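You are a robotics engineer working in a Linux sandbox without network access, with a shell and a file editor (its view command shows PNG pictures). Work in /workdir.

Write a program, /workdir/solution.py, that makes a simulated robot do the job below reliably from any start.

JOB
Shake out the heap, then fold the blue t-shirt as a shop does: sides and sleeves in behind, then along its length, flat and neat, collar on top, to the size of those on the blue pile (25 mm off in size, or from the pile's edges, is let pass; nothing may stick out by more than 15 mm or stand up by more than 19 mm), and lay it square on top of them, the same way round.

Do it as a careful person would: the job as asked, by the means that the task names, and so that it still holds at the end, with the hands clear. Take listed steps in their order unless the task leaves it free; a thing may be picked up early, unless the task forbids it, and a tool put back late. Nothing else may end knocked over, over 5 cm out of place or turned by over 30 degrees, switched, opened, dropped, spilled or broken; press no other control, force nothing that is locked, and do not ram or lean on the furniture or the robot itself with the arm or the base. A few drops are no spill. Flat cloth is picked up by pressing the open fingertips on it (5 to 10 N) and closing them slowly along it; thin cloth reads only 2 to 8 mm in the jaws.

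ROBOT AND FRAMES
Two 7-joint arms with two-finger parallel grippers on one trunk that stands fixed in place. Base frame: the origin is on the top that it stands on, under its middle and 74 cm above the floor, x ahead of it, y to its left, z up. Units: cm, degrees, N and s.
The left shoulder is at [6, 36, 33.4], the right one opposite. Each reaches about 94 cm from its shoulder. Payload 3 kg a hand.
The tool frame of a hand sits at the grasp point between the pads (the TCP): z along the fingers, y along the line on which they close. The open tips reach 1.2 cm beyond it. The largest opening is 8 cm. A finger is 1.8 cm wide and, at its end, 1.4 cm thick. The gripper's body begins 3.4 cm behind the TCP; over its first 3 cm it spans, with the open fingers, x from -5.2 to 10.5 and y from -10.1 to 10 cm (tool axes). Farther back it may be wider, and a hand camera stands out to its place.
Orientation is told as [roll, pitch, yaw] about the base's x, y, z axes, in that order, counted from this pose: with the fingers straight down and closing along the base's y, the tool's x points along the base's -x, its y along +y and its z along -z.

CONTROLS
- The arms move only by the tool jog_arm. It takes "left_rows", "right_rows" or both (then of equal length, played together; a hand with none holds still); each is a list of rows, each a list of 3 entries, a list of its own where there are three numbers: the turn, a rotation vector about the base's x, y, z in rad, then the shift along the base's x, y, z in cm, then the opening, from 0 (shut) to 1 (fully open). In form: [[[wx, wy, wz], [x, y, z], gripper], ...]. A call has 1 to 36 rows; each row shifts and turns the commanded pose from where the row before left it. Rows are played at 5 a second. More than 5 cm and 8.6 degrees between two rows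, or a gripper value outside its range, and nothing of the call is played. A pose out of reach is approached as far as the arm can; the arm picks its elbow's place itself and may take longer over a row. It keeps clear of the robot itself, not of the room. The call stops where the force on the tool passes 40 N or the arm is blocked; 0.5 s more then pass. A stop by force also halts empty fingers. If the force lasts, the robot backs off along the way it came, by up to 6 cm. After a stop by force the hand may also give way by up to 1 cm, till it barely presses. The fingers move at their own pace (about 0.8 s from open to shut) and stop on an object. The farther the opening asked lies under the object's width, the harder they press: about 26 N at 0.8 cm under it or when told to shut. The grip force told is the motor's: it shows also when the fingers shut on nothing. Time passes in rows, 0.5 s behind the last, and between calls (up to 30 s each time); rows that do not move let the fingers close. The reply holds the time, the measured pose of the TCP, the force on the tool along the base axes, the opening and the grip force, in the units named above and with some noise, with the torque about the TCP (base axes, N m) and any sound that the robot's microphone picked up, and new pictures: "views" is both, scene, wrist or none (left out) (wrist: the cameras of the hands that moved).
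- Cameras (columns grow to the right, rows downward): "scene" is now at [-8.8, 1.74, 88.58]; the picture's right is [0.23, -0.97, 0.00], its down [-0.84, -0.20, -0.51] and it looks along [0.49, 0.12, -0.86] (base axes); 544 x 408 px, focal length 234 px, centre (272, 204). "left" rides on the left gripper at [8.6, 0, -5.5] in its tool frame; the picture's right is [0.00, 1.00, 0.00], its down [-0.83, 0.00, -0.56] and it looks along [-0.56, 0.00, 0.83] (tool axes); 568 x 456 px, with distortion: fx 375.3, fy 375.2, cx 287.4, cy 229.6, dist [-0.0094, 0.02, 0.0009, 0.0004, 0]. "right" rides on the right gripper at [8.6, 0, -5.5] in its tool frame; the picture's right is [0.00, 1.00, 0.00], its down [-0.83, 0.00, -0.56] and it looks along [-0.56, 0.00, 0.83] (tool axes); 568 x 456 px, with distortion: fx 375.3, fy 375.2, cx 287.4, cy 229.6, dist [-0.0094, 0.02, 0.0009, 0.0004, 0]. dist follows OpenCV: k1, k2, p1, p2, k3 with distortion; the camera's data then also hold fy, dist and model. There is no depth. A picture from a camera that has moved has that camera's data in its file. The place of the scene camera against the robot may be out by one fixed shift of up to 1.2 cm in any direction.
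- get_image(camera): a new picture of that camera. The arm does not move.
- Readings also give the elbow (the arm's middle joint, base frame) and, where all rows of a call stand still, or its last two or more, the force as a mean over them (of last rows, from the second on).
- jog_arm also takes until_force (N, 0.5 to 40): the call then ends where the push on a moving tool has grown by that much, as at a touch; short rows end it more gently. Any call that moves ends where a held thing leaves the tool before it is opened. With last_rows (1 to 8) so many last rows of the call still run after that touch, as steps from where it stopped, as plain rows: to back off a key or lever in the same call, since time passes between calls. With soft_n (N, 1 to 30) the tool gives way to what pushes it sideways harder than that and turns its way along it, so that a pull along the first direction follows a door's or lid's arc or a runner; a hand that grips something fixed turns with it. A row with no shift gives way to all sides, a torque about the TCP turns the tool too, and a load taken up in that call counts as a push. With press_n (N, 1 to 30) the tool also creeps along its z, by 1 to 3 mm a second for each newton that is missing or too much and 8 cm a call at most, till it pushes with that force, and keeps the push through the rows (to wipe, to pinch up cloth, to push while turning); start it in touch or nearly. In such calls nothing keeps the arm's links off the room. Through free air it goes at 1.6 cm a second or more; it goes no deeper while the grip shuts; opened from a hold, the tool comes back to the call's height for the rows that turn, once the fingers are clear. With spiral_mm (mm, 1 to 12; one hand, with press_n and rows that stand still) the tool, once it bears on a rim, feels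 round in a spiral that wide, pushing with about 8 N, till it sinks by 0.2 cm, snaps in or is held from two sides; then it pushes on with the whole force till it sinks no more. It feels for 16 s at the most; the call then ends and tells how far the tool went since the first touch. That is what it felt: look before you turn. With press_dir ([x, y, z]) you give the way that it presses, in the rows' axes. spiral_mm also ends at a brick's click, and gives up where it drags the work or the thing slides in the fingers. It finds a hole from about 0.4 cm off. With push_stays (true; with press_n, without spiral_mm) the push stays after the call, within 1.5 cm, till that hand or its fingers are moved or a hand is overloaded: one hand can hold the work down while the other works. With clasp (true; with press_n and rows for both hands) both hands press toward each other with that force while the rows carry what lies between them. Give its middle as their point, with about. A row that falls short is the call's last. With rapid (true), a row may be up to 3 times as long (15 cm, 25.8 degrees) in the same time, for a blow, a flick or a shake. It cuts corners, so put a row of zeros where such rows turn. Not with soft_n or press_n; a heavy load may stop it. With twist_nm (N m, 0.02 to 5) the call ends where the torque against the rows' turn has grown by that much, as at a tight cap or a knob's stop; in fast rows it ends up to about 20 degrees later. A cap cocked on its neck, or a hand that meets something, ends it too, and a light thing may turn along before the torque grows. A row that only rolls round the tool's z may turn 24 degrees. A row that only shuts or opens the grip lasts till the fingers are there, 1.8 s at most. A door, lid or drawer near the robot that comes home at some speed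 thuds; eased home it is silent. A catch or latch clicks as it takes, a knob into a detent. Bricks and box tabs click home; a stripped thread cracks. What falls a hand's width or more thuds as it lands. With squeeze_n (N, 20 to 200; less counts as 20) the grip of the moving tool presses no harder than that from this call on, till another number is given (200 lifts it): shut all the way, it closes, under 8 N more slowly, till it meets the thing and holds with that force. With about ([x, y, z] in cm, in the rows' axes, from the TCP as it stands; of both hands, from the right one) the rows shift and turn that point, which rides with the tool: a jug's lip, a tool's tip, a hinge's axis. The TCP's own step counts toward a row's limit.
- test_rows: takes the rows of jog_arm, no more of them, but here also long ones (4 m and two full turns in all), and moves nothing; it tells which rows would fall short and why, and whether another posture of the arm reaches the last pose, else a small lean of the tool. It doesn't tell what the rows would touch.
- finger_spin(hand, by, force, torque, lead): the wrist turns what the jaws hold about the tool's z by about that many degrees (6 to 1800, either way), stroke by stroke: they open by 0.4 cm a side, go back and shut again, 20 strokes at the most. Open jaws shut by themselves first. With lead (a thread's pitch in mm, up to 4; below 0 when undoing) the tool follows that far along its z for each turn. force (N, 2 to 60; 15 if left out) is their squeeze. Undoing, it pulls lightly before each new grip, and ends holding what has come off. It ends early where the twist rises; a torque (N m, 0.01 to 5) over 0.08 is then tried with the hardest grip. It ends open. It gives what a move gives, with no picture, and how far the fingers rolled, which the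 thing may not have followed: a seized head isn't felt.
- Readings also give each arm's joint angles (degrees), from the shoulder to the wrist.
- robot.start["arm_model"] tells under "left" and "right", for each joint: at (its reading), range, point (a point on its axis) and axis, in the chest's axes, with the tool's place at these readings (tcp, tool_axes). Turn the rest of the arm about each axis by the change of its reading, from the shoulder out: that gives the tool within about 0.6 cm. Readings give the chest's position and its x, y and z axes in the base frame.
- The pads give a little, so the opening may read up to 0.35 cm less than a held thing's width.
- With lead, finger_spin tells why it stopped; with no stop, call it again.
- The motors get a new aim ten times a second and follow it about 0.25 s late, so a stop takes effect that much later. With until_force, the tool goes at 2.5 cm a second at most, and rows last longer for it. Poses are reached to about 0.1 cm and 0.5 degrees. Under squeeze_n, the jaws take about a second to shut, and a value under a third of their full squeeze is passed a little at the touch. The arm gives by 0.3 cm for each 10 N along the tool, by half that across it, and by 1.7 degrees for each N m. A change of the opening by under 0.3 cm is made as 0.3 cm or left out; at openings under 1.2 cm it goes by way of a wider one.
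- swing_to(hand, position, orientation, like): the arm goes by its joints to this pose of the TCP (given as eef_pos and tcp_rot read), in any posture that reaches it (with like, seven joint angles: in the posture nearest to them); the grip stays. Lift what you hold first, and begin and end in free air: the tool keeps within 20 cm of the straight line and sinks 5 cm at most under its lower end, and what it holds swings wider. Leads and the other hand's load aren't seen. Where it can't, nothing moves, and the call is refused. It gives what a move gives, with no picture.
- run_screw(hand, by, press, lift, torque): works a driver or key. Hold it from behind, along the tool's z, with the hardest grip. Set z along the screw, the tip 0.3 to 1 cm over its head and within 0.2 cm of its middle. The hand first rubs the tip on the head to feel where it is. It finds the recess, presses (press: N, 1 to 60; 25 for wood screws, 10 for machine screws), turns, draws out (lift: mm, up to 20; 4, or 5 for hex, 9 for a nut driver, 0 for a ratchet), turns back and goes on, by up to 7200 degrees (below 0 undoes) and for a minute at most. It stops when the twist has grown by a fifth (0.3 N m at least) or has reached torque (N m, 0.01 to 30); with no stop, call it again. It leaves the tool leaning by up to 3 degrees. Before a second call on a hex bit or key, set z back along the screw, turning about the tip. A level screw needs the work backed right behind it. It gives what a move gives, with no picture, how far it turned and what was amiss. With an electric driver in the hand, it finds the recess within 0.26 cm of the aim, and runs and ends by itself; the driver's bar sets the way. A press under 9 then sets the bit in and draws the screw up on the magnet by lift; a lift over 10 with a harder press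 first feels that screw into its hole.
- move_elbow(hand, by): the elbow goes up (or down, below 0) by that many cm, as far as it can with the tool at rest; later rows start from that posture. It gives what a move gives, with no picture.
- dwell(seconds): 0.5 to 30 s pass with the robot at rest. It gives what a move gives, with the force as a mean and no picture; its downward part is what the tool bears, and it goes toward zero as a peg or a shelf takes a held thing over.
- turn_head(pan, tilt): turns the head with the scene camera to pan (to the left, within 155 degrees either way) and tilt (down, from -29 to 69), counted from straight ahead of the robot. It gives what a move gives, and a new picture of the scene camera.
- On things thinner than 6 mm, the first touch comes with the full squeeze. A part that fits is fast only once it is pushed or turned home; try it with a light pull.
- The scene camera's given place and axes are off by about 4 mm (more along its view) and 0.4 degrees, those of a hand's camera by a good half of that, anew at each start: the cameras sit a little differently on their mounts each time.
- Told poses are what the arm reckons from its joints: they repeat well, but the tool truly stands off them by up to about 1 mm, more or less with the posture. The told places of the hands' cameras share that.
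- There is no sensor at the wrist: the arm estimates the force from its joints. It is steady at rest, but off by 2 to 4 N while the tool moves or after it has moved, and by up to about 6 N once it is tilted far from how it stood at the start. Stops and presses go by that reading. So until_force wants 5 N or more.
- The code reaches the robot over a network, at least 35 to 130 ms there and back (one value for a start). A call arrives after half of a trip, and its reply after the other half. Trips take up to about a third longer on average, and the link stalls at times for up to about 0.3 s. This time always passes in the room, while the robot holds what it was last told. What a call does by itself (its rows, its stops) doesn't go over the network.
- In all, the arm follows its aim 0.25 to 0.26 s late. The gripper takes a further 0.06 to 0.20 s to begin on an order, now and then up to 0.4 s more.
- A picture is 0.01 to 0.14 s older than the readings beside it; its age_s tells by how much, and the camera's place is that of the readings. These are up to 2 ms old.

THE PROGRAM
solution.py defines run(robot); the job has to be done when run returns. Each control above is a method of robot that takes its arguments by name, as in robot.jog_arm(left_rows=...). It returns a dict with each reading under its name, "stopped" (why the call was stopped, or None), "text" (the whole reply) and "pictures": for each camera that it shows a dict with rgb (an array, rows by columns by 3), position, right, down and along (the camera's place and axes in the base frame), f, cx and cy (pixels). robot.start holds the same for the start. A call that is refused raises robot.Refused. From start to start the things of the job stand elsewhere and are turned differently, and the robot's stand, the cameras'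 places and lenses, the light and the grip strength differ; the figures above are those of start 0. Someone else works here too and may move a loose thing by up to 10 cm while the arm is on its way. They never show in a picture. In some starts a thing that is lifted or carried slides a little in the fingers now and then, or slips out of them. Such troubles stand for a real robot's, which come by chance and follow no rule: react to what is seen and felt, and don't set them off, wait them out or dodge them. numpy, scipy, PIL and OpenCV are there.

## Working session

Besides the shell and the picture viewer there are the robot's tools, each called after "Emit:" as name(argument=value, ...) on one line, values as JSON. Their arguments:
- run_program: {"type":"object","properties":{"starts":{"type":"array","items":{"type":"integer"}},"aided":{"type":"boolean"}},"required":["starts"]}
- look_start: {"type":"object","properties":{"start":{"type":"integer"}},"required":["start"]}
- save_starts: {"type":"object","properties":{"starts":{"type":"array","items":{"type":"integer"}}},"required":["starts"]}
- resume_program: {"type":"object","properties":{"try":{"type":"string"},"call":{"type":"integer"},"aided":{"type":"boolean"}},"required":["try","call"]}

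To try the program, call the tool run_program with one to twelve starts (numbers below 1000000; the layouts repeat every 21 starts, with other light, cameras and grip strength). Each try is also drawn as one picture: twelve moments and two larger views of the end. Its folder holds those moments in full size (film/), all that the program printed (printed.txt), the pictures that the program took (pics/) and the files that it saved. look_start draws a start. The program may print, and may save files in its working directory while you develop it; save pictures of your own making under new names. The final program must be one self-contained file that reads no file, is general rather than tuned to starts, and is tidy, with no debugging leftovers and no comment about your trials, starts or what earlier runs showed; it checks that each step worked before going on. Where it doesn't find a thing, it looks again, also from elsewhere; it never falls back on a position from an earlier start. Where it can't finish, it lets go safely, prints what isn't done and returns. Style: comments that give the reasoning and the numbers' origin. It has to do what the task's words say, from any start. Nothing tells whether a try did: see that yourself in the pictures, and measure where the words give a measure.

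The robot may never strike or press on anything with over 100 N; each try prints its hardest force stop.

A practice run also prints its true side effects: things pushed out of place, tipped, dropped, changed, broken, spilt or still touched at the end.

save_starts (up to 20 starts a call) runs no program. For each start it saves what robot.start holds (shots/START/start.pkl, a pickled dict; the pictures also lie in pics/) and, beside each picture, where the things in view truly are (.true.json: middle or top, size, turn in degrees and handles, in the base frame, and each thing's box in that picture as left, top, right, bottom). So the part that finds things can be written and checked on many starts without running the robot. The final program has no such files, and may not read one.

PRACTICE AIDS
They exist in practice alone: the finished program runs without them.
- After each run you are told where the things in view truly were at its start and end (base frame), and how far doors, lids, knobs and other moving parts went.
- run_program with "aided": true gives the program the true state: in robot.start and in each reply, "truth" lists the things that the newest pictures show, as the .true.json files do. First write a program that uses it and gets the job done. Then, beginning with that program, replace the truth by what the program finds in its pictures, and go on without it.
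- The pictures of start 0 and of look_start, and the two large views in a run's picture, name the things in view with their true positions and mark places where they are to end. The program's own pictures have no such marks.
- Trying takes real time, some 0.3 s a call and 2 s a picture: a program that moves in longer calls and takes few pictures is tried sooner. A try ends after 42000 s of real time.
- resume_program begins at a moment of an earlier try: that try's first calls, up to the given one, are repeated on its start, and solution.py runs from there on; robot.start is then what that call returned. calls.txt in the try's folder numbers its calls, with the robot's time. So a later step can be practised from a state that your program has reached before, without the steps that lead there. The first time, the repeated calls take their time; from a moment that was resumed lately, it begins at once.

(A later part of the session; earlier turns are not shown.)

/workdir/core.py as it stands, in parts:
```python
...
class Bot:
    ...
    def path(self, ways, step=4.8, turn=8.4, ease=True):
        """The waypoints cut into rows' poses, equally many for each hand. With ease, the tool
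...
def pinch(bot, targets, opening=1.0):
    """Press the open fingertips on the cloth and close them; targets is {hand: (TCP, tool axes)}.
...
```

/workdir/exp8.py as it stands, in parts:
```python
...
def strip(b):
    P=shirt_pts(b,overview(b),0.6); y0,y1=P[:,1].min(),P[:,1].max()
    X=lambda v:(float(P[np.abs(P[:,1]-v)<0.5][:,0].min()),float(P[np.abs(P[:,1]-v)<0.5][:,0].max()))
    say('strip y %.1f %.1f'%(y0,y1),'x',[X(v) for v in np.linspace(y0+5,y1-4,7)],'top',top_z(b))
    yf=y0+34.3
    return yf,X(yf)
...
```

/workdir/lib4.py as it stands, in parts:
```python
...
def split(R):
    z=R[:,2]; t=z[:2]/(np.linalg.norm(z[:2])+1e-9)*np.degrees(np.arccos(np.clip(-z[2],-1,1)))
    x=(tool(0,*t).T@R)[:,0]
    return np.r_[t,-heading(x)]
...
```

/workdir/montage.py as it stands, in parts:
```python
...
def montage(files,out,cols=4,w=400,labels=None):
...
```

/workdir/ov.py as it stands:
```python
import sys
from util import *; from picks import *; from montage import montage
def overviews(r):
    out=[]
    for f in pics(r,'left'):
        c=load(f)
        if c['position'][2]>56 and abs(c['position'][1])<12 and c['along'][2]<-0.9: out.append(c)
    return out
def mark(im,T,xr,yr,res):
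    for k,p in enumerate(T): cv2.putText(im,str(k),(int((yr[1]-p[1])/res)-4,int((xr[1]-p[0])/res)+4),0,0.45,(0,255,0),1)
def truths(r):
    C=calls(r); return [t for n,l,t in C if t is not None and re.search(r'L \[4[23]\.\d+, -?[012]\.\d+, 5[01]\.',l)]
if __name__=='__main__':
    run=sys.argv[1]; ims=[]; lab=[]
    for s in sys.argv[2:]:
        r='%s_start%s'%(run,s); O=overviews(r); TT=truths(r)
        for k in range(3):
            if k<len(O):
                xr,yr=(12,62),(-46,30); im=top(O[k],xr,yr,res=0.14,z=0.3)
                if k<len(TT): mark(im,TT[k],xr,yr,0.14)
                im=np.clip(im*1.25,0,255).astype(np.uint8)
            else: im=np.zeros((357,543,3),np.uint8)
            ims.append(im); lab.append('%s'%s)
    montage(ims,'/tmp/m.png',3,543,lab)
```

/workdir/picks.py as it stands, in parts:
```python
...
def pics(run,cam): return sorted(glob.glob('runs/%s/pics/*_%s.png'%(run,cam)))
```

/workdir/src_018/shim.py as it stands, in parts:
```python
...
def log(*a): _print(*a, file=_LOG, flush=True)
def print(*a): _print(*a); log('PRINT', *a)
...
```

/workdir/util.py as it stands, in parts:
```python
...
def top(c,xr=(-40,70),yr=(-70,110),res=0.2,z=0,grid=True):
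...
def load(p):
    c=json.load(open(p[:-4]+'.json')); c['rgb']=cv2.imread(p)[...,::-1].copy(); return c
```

View /tmp/m17.png

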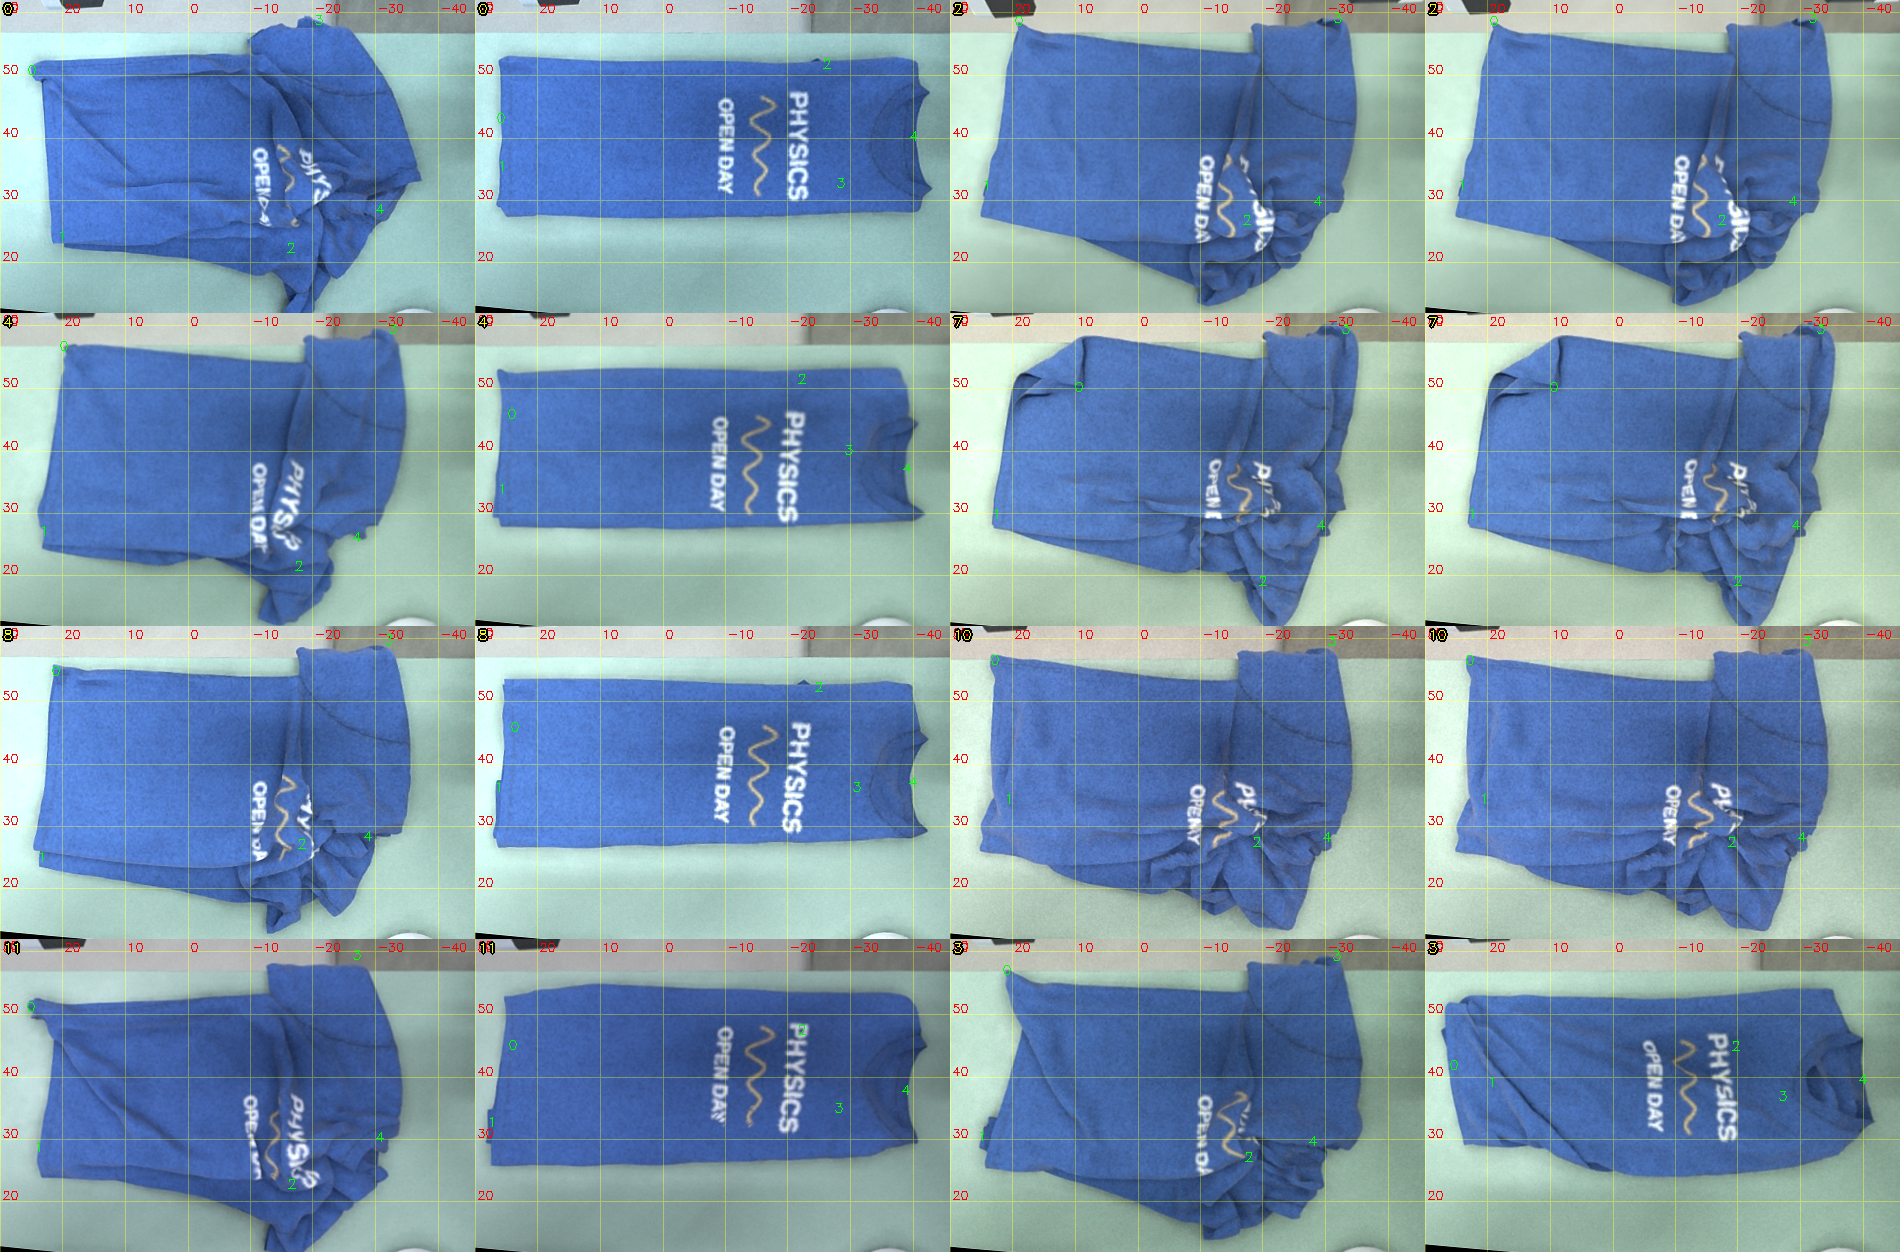

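View /tmp/m.png

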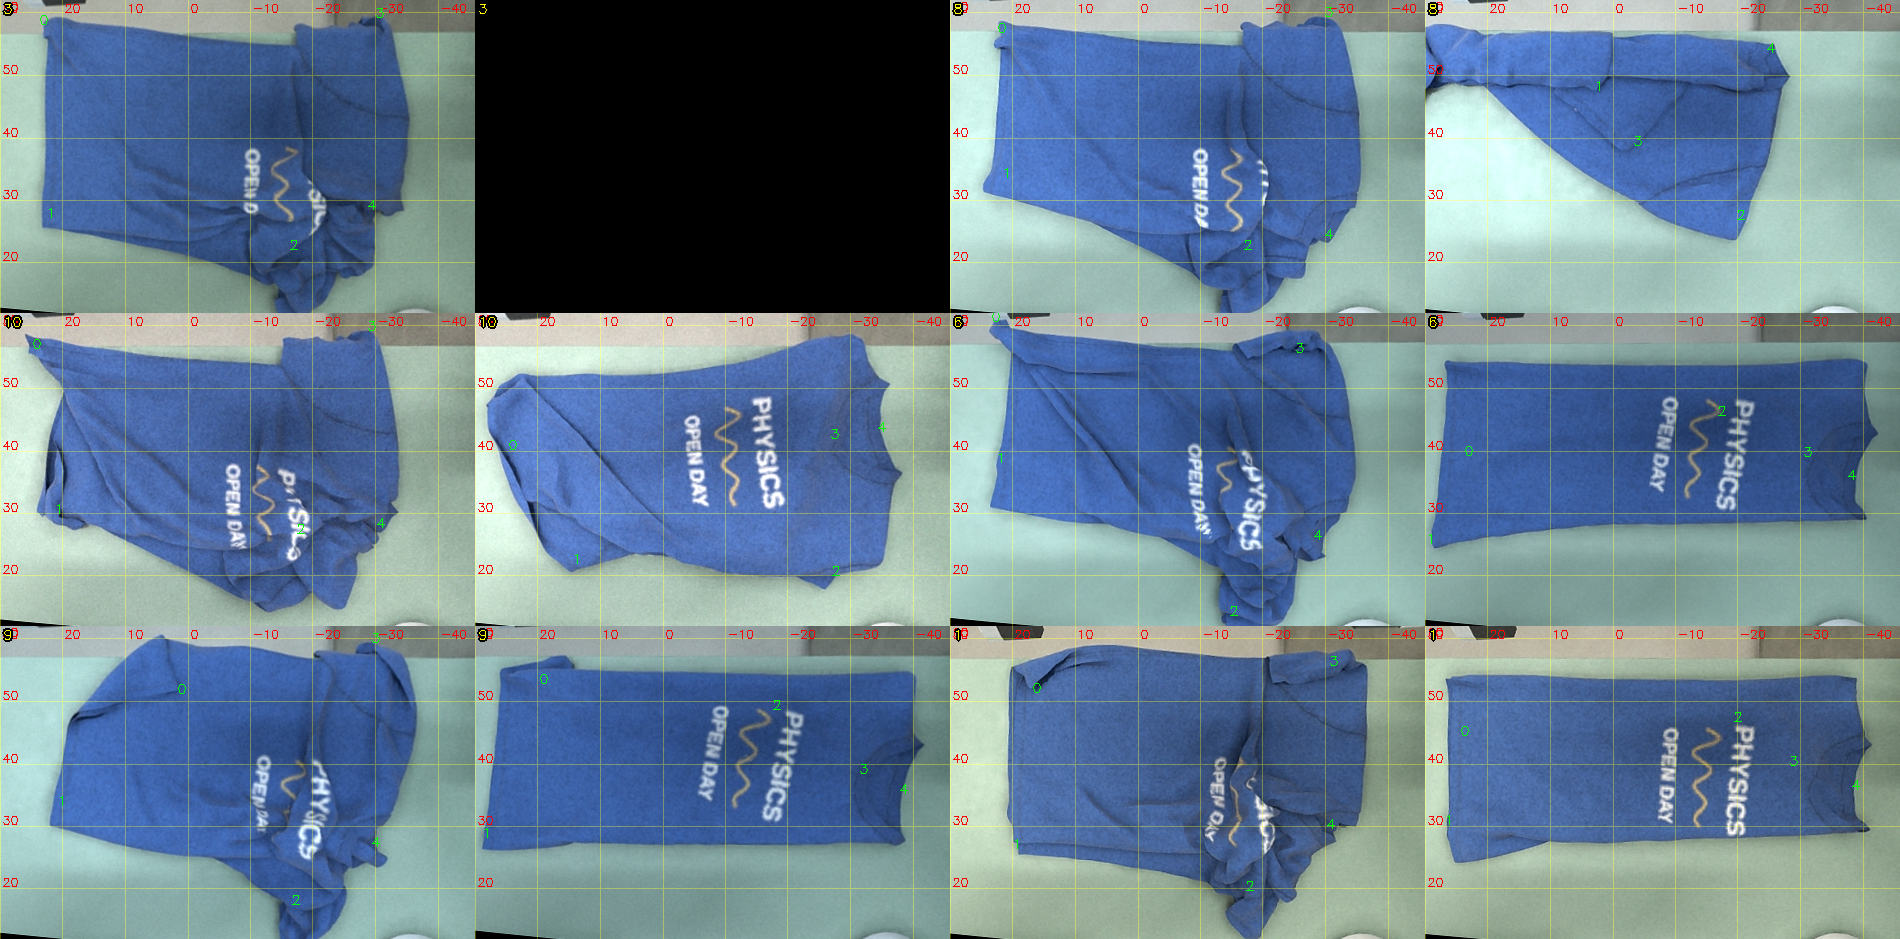

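```bash
cd /workdir; cat > lp.py <<'E'
"""Pictures by log position: pics(run) -> list of (call n, stage, cam, file, line)"""
import re,glob,cv2,numpy as np,pickle,os
def index(r):
    cache='/tmp/idx_%s.pkl'%r
    if os.path.exists(cache): return pickle.load(open(cache,'rb'))
    F={}
    for f in sorted(glob.glob('runs/%s/pics/*.png'%r)):
        F.setdefault((f.split('_')[-1][:-4],int(cv2.imread(f)[::37,::41].sum())),f)
    out=[];stage='';n=0;line=''
    for l in open('runs/%s/log.txt'%r):
        m=re.match(r'(\d+) (\w+) t=',l)
        if m: n=int(m.group(1)); line=l
        elif l.startswith('== ') and l.split()[1] not in('pinch','widen'): stage=l.split()[1]
        elif l.startswith('   pic'):
            _,c,k=l.split(); out.append((n,stage,c,F.get((c,int(k))),line))
    pickle.dump(out,open(cache,'wb')); return out
E
python3 - <<'E'
from lp import *; from montage import montage
ims=[];lab=[]
for s in (3,8,10,0,2,4,5,7,11,6,9,1):
    I=[x for x in index('018_start%d'%s) if x[1]=='fold_line' and x[2]=='scene']
    x=I[1]; print(s,[(a[0],a[3] and a[3][-13:]) for a in I[:5]])
    im=cv2.imread(x[3])[70:290,130:430]; ims.append(cv2.resize(np.clip(im*1.4,0,255).astype(np.uint8),None,fx=1.6,fy=1.6,interpolation=cv2.INTER_CUBIC)); lab.append(str(s))
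montage(ims,'/tmp/m.png',4,480,lab)
E
```

```text
3 [(31, '033_scene.png'), (32, '034_scene.png'), (33, '035_scene.png')]
8 [(31, '034_scene.png'), (32, '035_scene.png'), (33, '036_scene.png')]
10 [(31, '034_scene.png'), (32, '035_scene.png'), (33, '036_scene.png'), (43, '047_scene.png'), (44, '048_scene.png')]
0 [(31, '034_scene.png'), (32, '035_scene.png'), (33, '036_scene.png'), (34, '037_scene.png')]
2 [(31, '033_scene.png'), (32, '034_scene.png'), (33, '035_scene.png'), (34, '036_scene.png')]
4 [(31, '034_scene.png'), (32, '035_scene.png'), (33, '036_scene.png'), (34, '037_scene.png')]
5 [(31, '033_scene.png'), (32, '034_scene.png'), (33, '035_scene.png'), (34, '036_scene.png'), (35, '037_scene.png')]
7 [(32, '034_scene.png'), (33, '035_scene.png'), (34, '036_scene.png'), (35, '037_scene.png')]
11 [(31, '034_scene.png'), (32, '035_scene.png'), (33, '036_scene.png'), (34, '037_scene.png')]
6 [(38, '041_scene.png'), (39, '042_scene.png'), (40, '043_scene.png'), (41, '044_scene.png')]
9 [(39, '042_scene.png'), (40, '043_scene.png'), (41, '044_scene.png'), (42, '045_scene.png')]
1 [(78, '080_scene.png'), (79, '081_scene.png'), (80, '082_scene.png'), (81, '083_scene.png')]
```

View /tmp/m.png

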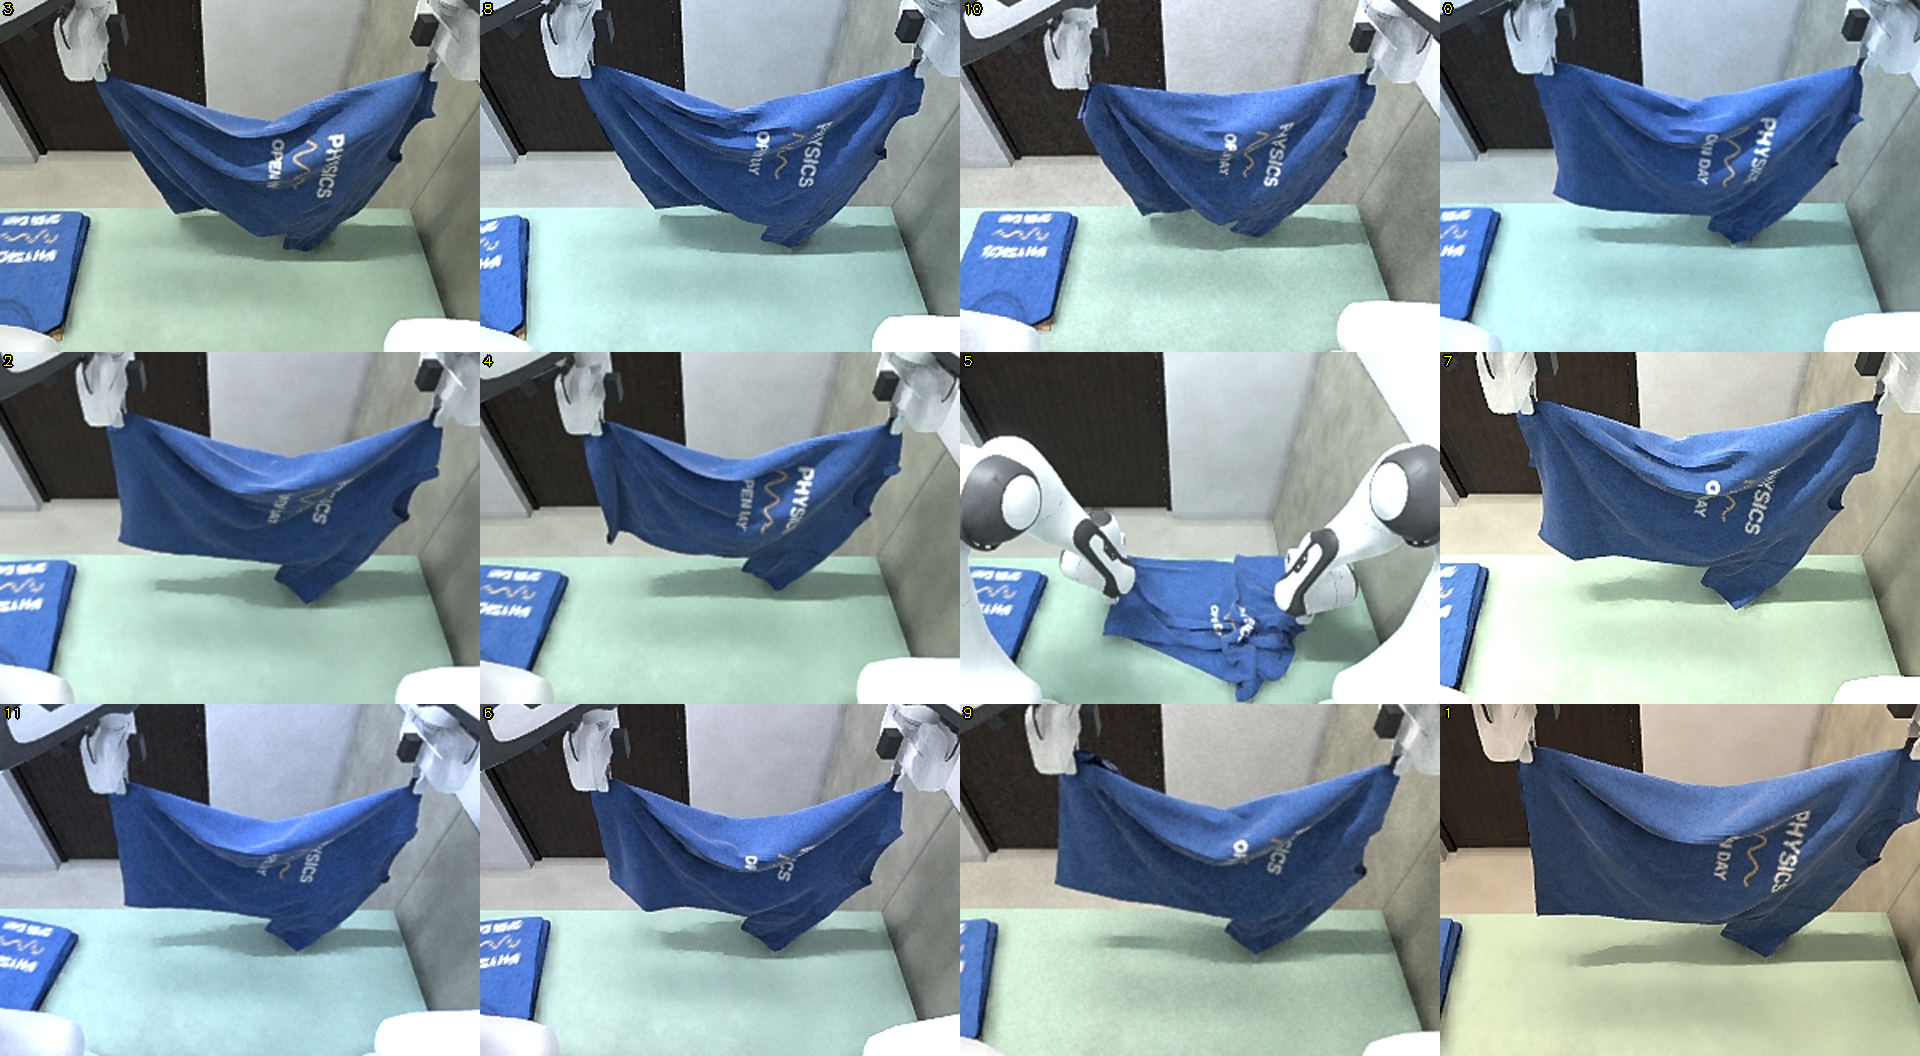

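```bash
cd /workdir; cat > /tmp/z.py <<'E'
import sys; sys.path.insert(0,'/workdir')
from ov import *
ims=[];lab=[]
for run,ss in (('018',(3,8,10,0,2,4,5,7,11,6,9,1)),('017',(3,5,0,4,8,11))):
  for s in ss:
    r='%s_start%s'%(run,s); O=overviews(r)
    L=open('runs/%s/log.txt'%r).read()
    i=L.index('--> fold_line'); m=re.search(r"--> pinch.*?array\(\[\s*([-\d.]+),\s*([-\d.]+),\s*([-\d.]+)\]\), ([\d.]+), ([-\d.]+)",L[i:])
    x,y=float(m.group(1)),float(m.group(2))
    after=re.findall(r"jog_arm t=\S+ real=\S+ L \[([^\]]*)\] \[[^\]]*\] ([\d.]+) F \[([^\]]*)\]",L[i:])[:6]
    print(r,m.groups(),[(a[0].split(',')[2].strip(),a[1]) for a in after])
    xr,yr=(x-14,x+13),(y-9,y+9); im=top(O[1],xr,yr,res=0.06,z=0.3,grid=False)
    g=im.astype(float); g=np.clip(g/np.median(g[150:300,200:],axis=(0,1)),0,2); im=np.clip((g.mean(2)-0.55)*270,0,255).astype(np.uint8); im=np.dstack([im]*3)
    for d in (-2.3,2.3): cv2.rectangle(im,(int((9-.9)/.06),int((13+d+np.sign(d)*1.4)/.06)),(int((9+.9)/.06),int((13+d)/.06)),(0,0,255),1)
    ims.append(im); lab.append('%s-%s'%(run,s))
montage(ims,'/tmp/m.png',6,300,lab)
E
python3 /tmp/z.py
```

```text
018_start3 ('48.2', '20.7', '1.5', '0.78', '6.3') [('22.03', '4.59'), ('8.18', '4.59'), ('1.49', '0.78'), ('51.69', '0.22'), ('51.66', '0.22'), ('59.97', '0.22')]
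018_start8 ('47.4', '20.2', '1.5', '0.25', '10.6') [('21.96', '4.6'), ('8.22', '4.6'), ('1.5', '0.25'), ('51.64', '0.25'), ('51.63', '0.25'), ('60.12', '0.25')]
018_start10 ('39.6', '-31.9', '1.6', '0.32', '7.0') [('22.03', '4.6'), ('8.18', '4.6'), ('1.68', '0.21'), ('51.45', '0.21'), ('51.47', '0.21'), ('59.98', '0.21')]
018_start0 ('48.4', '17.2', '1.5', '0.38', '7.2') [('21.99', '4.61'), ('8.16', '4.61'), ('1.48', '0.38'), ('51.78', '0.38'), ('51.77', '0.38'), ('2.34', '0.38')]
018_start2 ('49.5', '18.2', '1.6', '0.49', '8.8') [('22.0', '4.69'), ('8.13', '4.69'), ('1.63', '0.49'), ('51.51', '0.49'), ('51.52', '0.49'), ('2.49', '0.48')]
018_start4 ('41.5', '-31.9', '1.5', '0.32', '7.8') [('22.05', '4.6'), ('8.24', '4.6'), ('1.46', '0.28'), ('51.67', '0.28'), ('51.68', '0.28'), ('2.39', '0.28')]
018_start5 ('47.2', '21.4', '1.6', '0.31', '0.6') [('21.91', '4.68'), ('8.29', '4.68'), ('1.52', '2.7'), ('1.55', '0.31'), ('52.08', '0.31'), ('51.99', '0.31')]
018_start7 ('42.2', '-31.9', '1.6', '0.25', '3.0') [('22.05', '4.6'), ('8.3', '4.6'), ('1.52', '0.28'), ('51.53', '0.28'), ('51.53', '0.28'), ('2.48', '0.28')]
018_start11 ('48.7', '18.5', '1.5', '0.78', '6.8') [('21.96', '4.67'), ('8.18', '4.67'), ('1.52', '0.78'), ('51.66', '0.41'), ('51.6', '0.41'), ('2.51', '0.38')]
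018_start6 ('48.6', '18.7', '1.5', '0.38', '7.5') [('21.96', '4.67'), ('8.2', '4.67'), ('1.5', '0.38'), ('51.74', '0.38'), ('51.7', '0.38'), ('2.43', '0.38')]
018_start9 ('48.1', '16.2', '1.4', '0.38', '7.4') [('21.96', '4.66'), ('8.29', '4.66'), ('1.45', '0.38'), ('51.75', '0.38'), ('51.66', '0.38'), ('2.42', '0.36')]
018_start1 ('42.9', '-34.7', '1.5', '0.34', '5.6') [('22.02', '4.6'), ('8.17', '4.6'), ('1.49', '0.38'), ('51.7', '0.36'), ('51.65', '0.38'), ('2.4', '0.36')]
017_start3 ('45.2', '17.5', '1.7', '0.26', '3.4') [('22.04', '4.59'), ('8.2', '4.59'), ('1.71', '4.59'), ('1.7', '0.26'), ('52.0', '0.22'), ('51.97', '0.22')]
017_start5 ('44.1', '22.7', '1.6', '0.25', '0.1') [('21.94', '4.65'), ('8.24', '4.65'), ('1.44', '4.65'), ('1.44', '2.73'), ('1.63', '0.25'), ('51.92', '0.25')]
017_start0 ('40.1', '-33.8', '1.7', '0.35', '3.8') [('21.97', '4.61'), ('8.26', '4.61'), ('1.51', '4.61'), ('1.49', '0.49'), ('51.96', '0.46'), ('51.93', '0.46')]
017_start4 ('46.9', '19.1', '1.4', '0.28', '7.1') [('22.02', '4.68'), ('8.19', '4.68'), ('1.43', '4.68'), ('1.43', '0.28'), ('51.85', '0.28'), ('51.85', '0.28')]
017_start8 ('45.4', '20.6', '1.6', '0.4', '3.8') [('22.03', '4.6'), ('8.14', '4.6'), ('1.56', '4.6'), ('1.55', '0.4'), ('51.92', '0.4'), ('51.93', '0.4')]
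017_start11 ('42.3', '20.1', '1.7', '0.29', '3.0') [('22.02', '4.61'), ('8.17', '4.61'), ('1.72', '4.58'), ('1.73', '0.29'), ('51.88', '0.29'), ('51.97', '0.29')]
```

View /tmp/m.png

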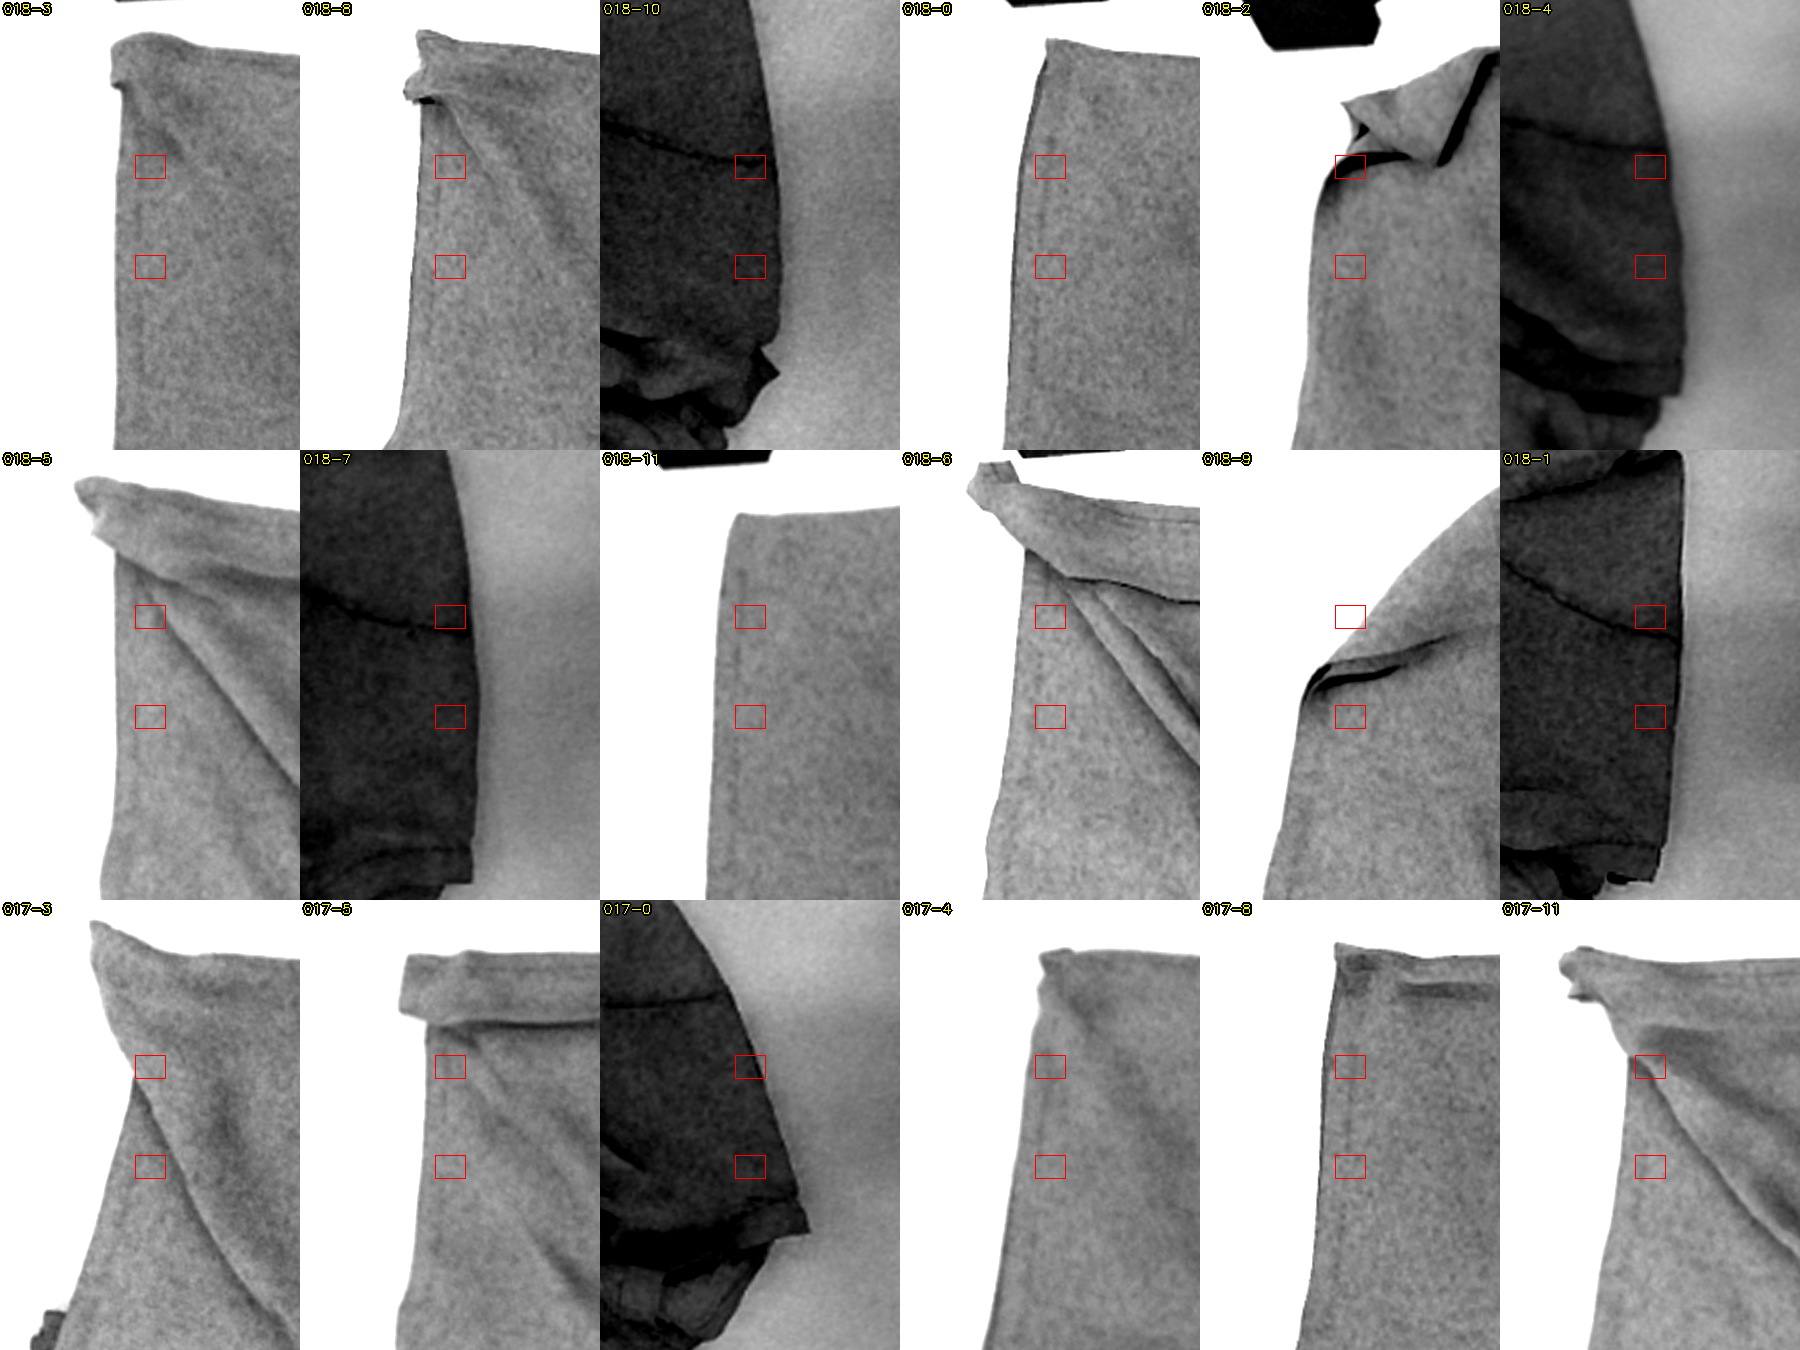

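```bash
cd /workdir; ls runs | tr '\n' ' '; grep -n "0\.58\|0\.85\|0\.65\|opening\|pinch(" exp5.py exp6.py exp7.py exp8.py res1.py res2.py lib3.py lib4.py | cut -c1-200 | head -70; python3 -c "
import json,glob
for f in sorted(glob.glob('shots/0/pics/*scene.true.json')): print(json.dumps(json.load(open(f)))[:2500])"
```

```text
002_start1 003_start0 004_start0 004_start1 005_start0 005_start1 005_start10 005_start2 005_start3 005_start4 005_start6 005_start9 006_start0 006_start11 006_start3 007_start0 007_start1 007_start10 007_start13 007_start18 007_start2 007_start3 007_start4 007_start5 007_start6 007_start7 007_start9 008_start0 008_start1 008_start2 008_start3 009_start0 009_start1 009_start10 009_start11 009_start2 009_start3 009_start4 009_start5 009_start6 009_start7 009_start8 009_start9 010_start0 010_start1 010_start10 010_start11 010_start2 010_start3 010_start4 010_start5 010_start6 010_start7 010_start8 010_start9 011_start2 012_start4 013_start0 013_start1 013_start10 013_start11 013_start2 013_start3 013_start4 013_start5 013_start6 013_start7 013_start8 013_start9 014_start0 014_start1 014_start10 014_start11 014_start2 014_start3 014_start4 014_start5 014_start6 014_start7 014_start8 014_start9 015_start3 016_start3 017_start0 017_start1 017_start10 017_start11 017_start2 017_start3 017_start4 017_start5 017_start6 017_start7 017_start8 017_start9 018_start0 018_start1 018_start10 018_start11 018_start2 018_start3 018_start4 018_start5 018_start6 018_start7 018_start8 018_start9 exp6.py:5:def holds(b,hs=SG): return all(b.st[h+'_opening']>0.12 for h in hs)
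exp6.py:8:    m=blue(c['rgb']); l,n=ndi.label(ndi.binary_opening(m))
exp6.py:27:    if not pinch(b,{h:(tip-2.5*d,tool(yaw))},z=1.5): return say('missed')
exp6.py:45:        if not pinch(b,{o:(tip-2.5*d,tool(yaw))},views='both'): return say('missed')
exp6.py:66:    if not pinch(b,{sl:(g-2.5*d,tool(yaw))},views='scene'): return say('missed')
exp6.py:88:    if not pinch(b,both(lambda h:([X2[h],s*7],tool(0,V[X2[h]]))),views='scene'): return say('missed')
exp6.py:109:    if not pinch(b,both(lambda h:(pts[h],tool(-SG[h]*90+a))),open_=op,views='both'): return say('missed')
exp6.py:110:    truth(b); say('line pinch',op,b.st['left_opening'],b.st['right_opening'])
exp6.py:128:    if not pinch(b,both(lambda h:([X[h],yf],tool(0,V[h]))),z=1.6,open_=op,views='both'): return say('missed')
exp6.py:129:    truth(b); say('middle pinch',b.st['left_opening'],b.st['right_opening'],b.st['left_wrist_force'],b.st['right_wrist_force'])
exp7.py:2:    m=blue(c['rgb']); l,n=ndi.label(ndi.binary_opening(m))
exp7.py:24:    pinch(b,{'right':(g,tool(yaw))},z=1.45,press=b.press)
exp7.py:33:    pinch(b,{o:(tip-2.2*d,tool(yaw))},views='scene',press=b.press); held(b)
exp7.py:49:    pinch(b,{'right':(tip-2.2*d,tool(yaw))},views='scene',press=b.press); held(b)
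exp7.py:81:    pinch(b,both(lambda h:(pts[h],tool(-SG[h]*90+a))),open_=b.op,views='both',press=b.press2)
exp7.py:82:    truth(b); say('line pinch',b.op,b.st['left_opening'],b.st['right_opening'])
exp7.py:97:    pinch(b,both(lambda h:([X[h],yf],tool(Y[h],V[h]))),z=1.6,open_=b.op,views='both',press=b.press2)
exp7.py:98:    truth(b); say('middle pinch',b.st['left_opening'],b.st['right_opening'],'w %.1f'%w)
exp8.py:6:def holding(b,h): return b.grip[h]==0 and b.st[h+'_opening']>0.12
exp8.py:18:    pinch(b,{'right':([*g,1.45],tool(yaw))})
exp8.py:27:    pinch(b,{o:([*(tip-2.2*d),1.3],tool(yaw))}); held(b)
exp8.py:70:    pinch(b,{h:([*(tip-2.2*d),1.3],tool(yaw))}); held(b)
exp8.py:104:    across=b.kind in (0,3); op=(0.7,0.7,0.6,0.58)[b.kind]; inset=(1.6,2.0,0.9,1.6)[b.kind]
exp8.py:108:    pinch(b,both(lambda h:([*pts[h],1.2],R(h))),open_=op,views='wrist',scoop=both(lambda h:np.array([0,-SG[h]*2.4])) if b.kind==2 else None)
exp8.py:109:    truth(b); say('line pinch',b.kind,b.st['left_opening'],b.st['right_opening'])
exp8.py:138:    pinch(b,both(lambda h:at(h,(xc,yf),1.4,0)[:2]),open_=b.op,views='wrist')
exp8.py:139:    truth(b); say('middle pinch',b.op,b.st['left_opening'],b.st['right_opening'],'w %.1f'%w)
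exp8.py:155:    b.kind=v%4; b.lead=16 if v//4==1 else 10; b.op=(0.7,0.85)[v//2%2]; b.pull=(0.5,1.5)[v%2]; b.rounds=8
res1.py:10:def peel(b,yf,xs,H,yb,op=0.85):
res1.py:14:    pinch(b,both(lambda h:at(h,yf,1.4)[:2]),open_=op); truth(b)
res1.py:40:        pinch(b,T,open_=op,views='wrist'); truth(b)
res2.py:14:    pinch(b,both(lambda h:at(h,s,z)[:2]),open_=op,views='wrist'); truth(b)
res2.py:15:    say('pinch',b.st['left_opening'],b.st['right_opening'])
res2.py:28:    take_across(b,at,yf,0.85)
res2.py:40:def climb(b,y1,xs,r,H=17,op=0.65):
lib3.py:82:        s.grip={h:(1.0 if s.st[h+'_opening']>2.5 else 0.0) for h in SG}
lib3.py:92:        log(s.n,name,'t=%.1f real=%.0f'%(st['time'],time.time()-t),*[x for h in SG for x in (h[0].upper(),st[h+'_eef_pos'],np.round(st[h+'_tcp_rot']).astype(int).tolist(),st[h+'_opening'],'
lib3.py:168:    m=topmask(c,z)&(GY<ymax); m=ndi.binary_opening(m,iterations=2)
lib3.py:185:    if not DRY and not all(b.st[h+'_opening']>0.12 for h in hs): raise Failed('empty hand')
lib3.py:189:def pinch(b,targets,z=1.35,open_=1.0,views='none',hover=7,press=0):
lib4.py:90:        s.grip={h:(1.0 if s.st[h+'_opening']>2.5 else 0.0) for h in SG}
lib4.py:100:        log(s.n,name,'t=%.1f real=%.0f'%(st['time'],time.time()-t),*[x for h in SG for x in (h[0].upper(),st[h+'_eef_pos'],np.round(st[h+'_tcp_rot']).astype(int).tolist(),st[h+'_opening'],
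lib4.py:189:    l,n=ndi.label(ndi.binary_opening(m,iterations=2))
lib4.py:214:    if not DRY and not all(b.st[h+'_opening']>0.12 for h in hs): raise Failed('empty hand')
lib4.py:218:def pinch(b,targets,open_=1.0,views='none',hover=7,scoop=None):
{"time_s": 0.0, "things": [{"name": "blue t-shirt", "centre": [43.8, 10.8, 4.4], "corners": [[50.8, 19.9, 0.3], [29.2, 17.4, 0.7], [36.6, -0.1, 1.0], [51.3, 4.5, 6.1]], "top_z": 14.4, "own_corners": [[42.9, 20.2, 0.4], [45.6, 9.8, 0.2], [31.2, 18.9, 1.2], [49.7, 17.7, 0.1]], "lies_open": 0.12, "neck": [40.6, -0.1, 0.5], "box": [253, 171, 305, 227]}]}
```

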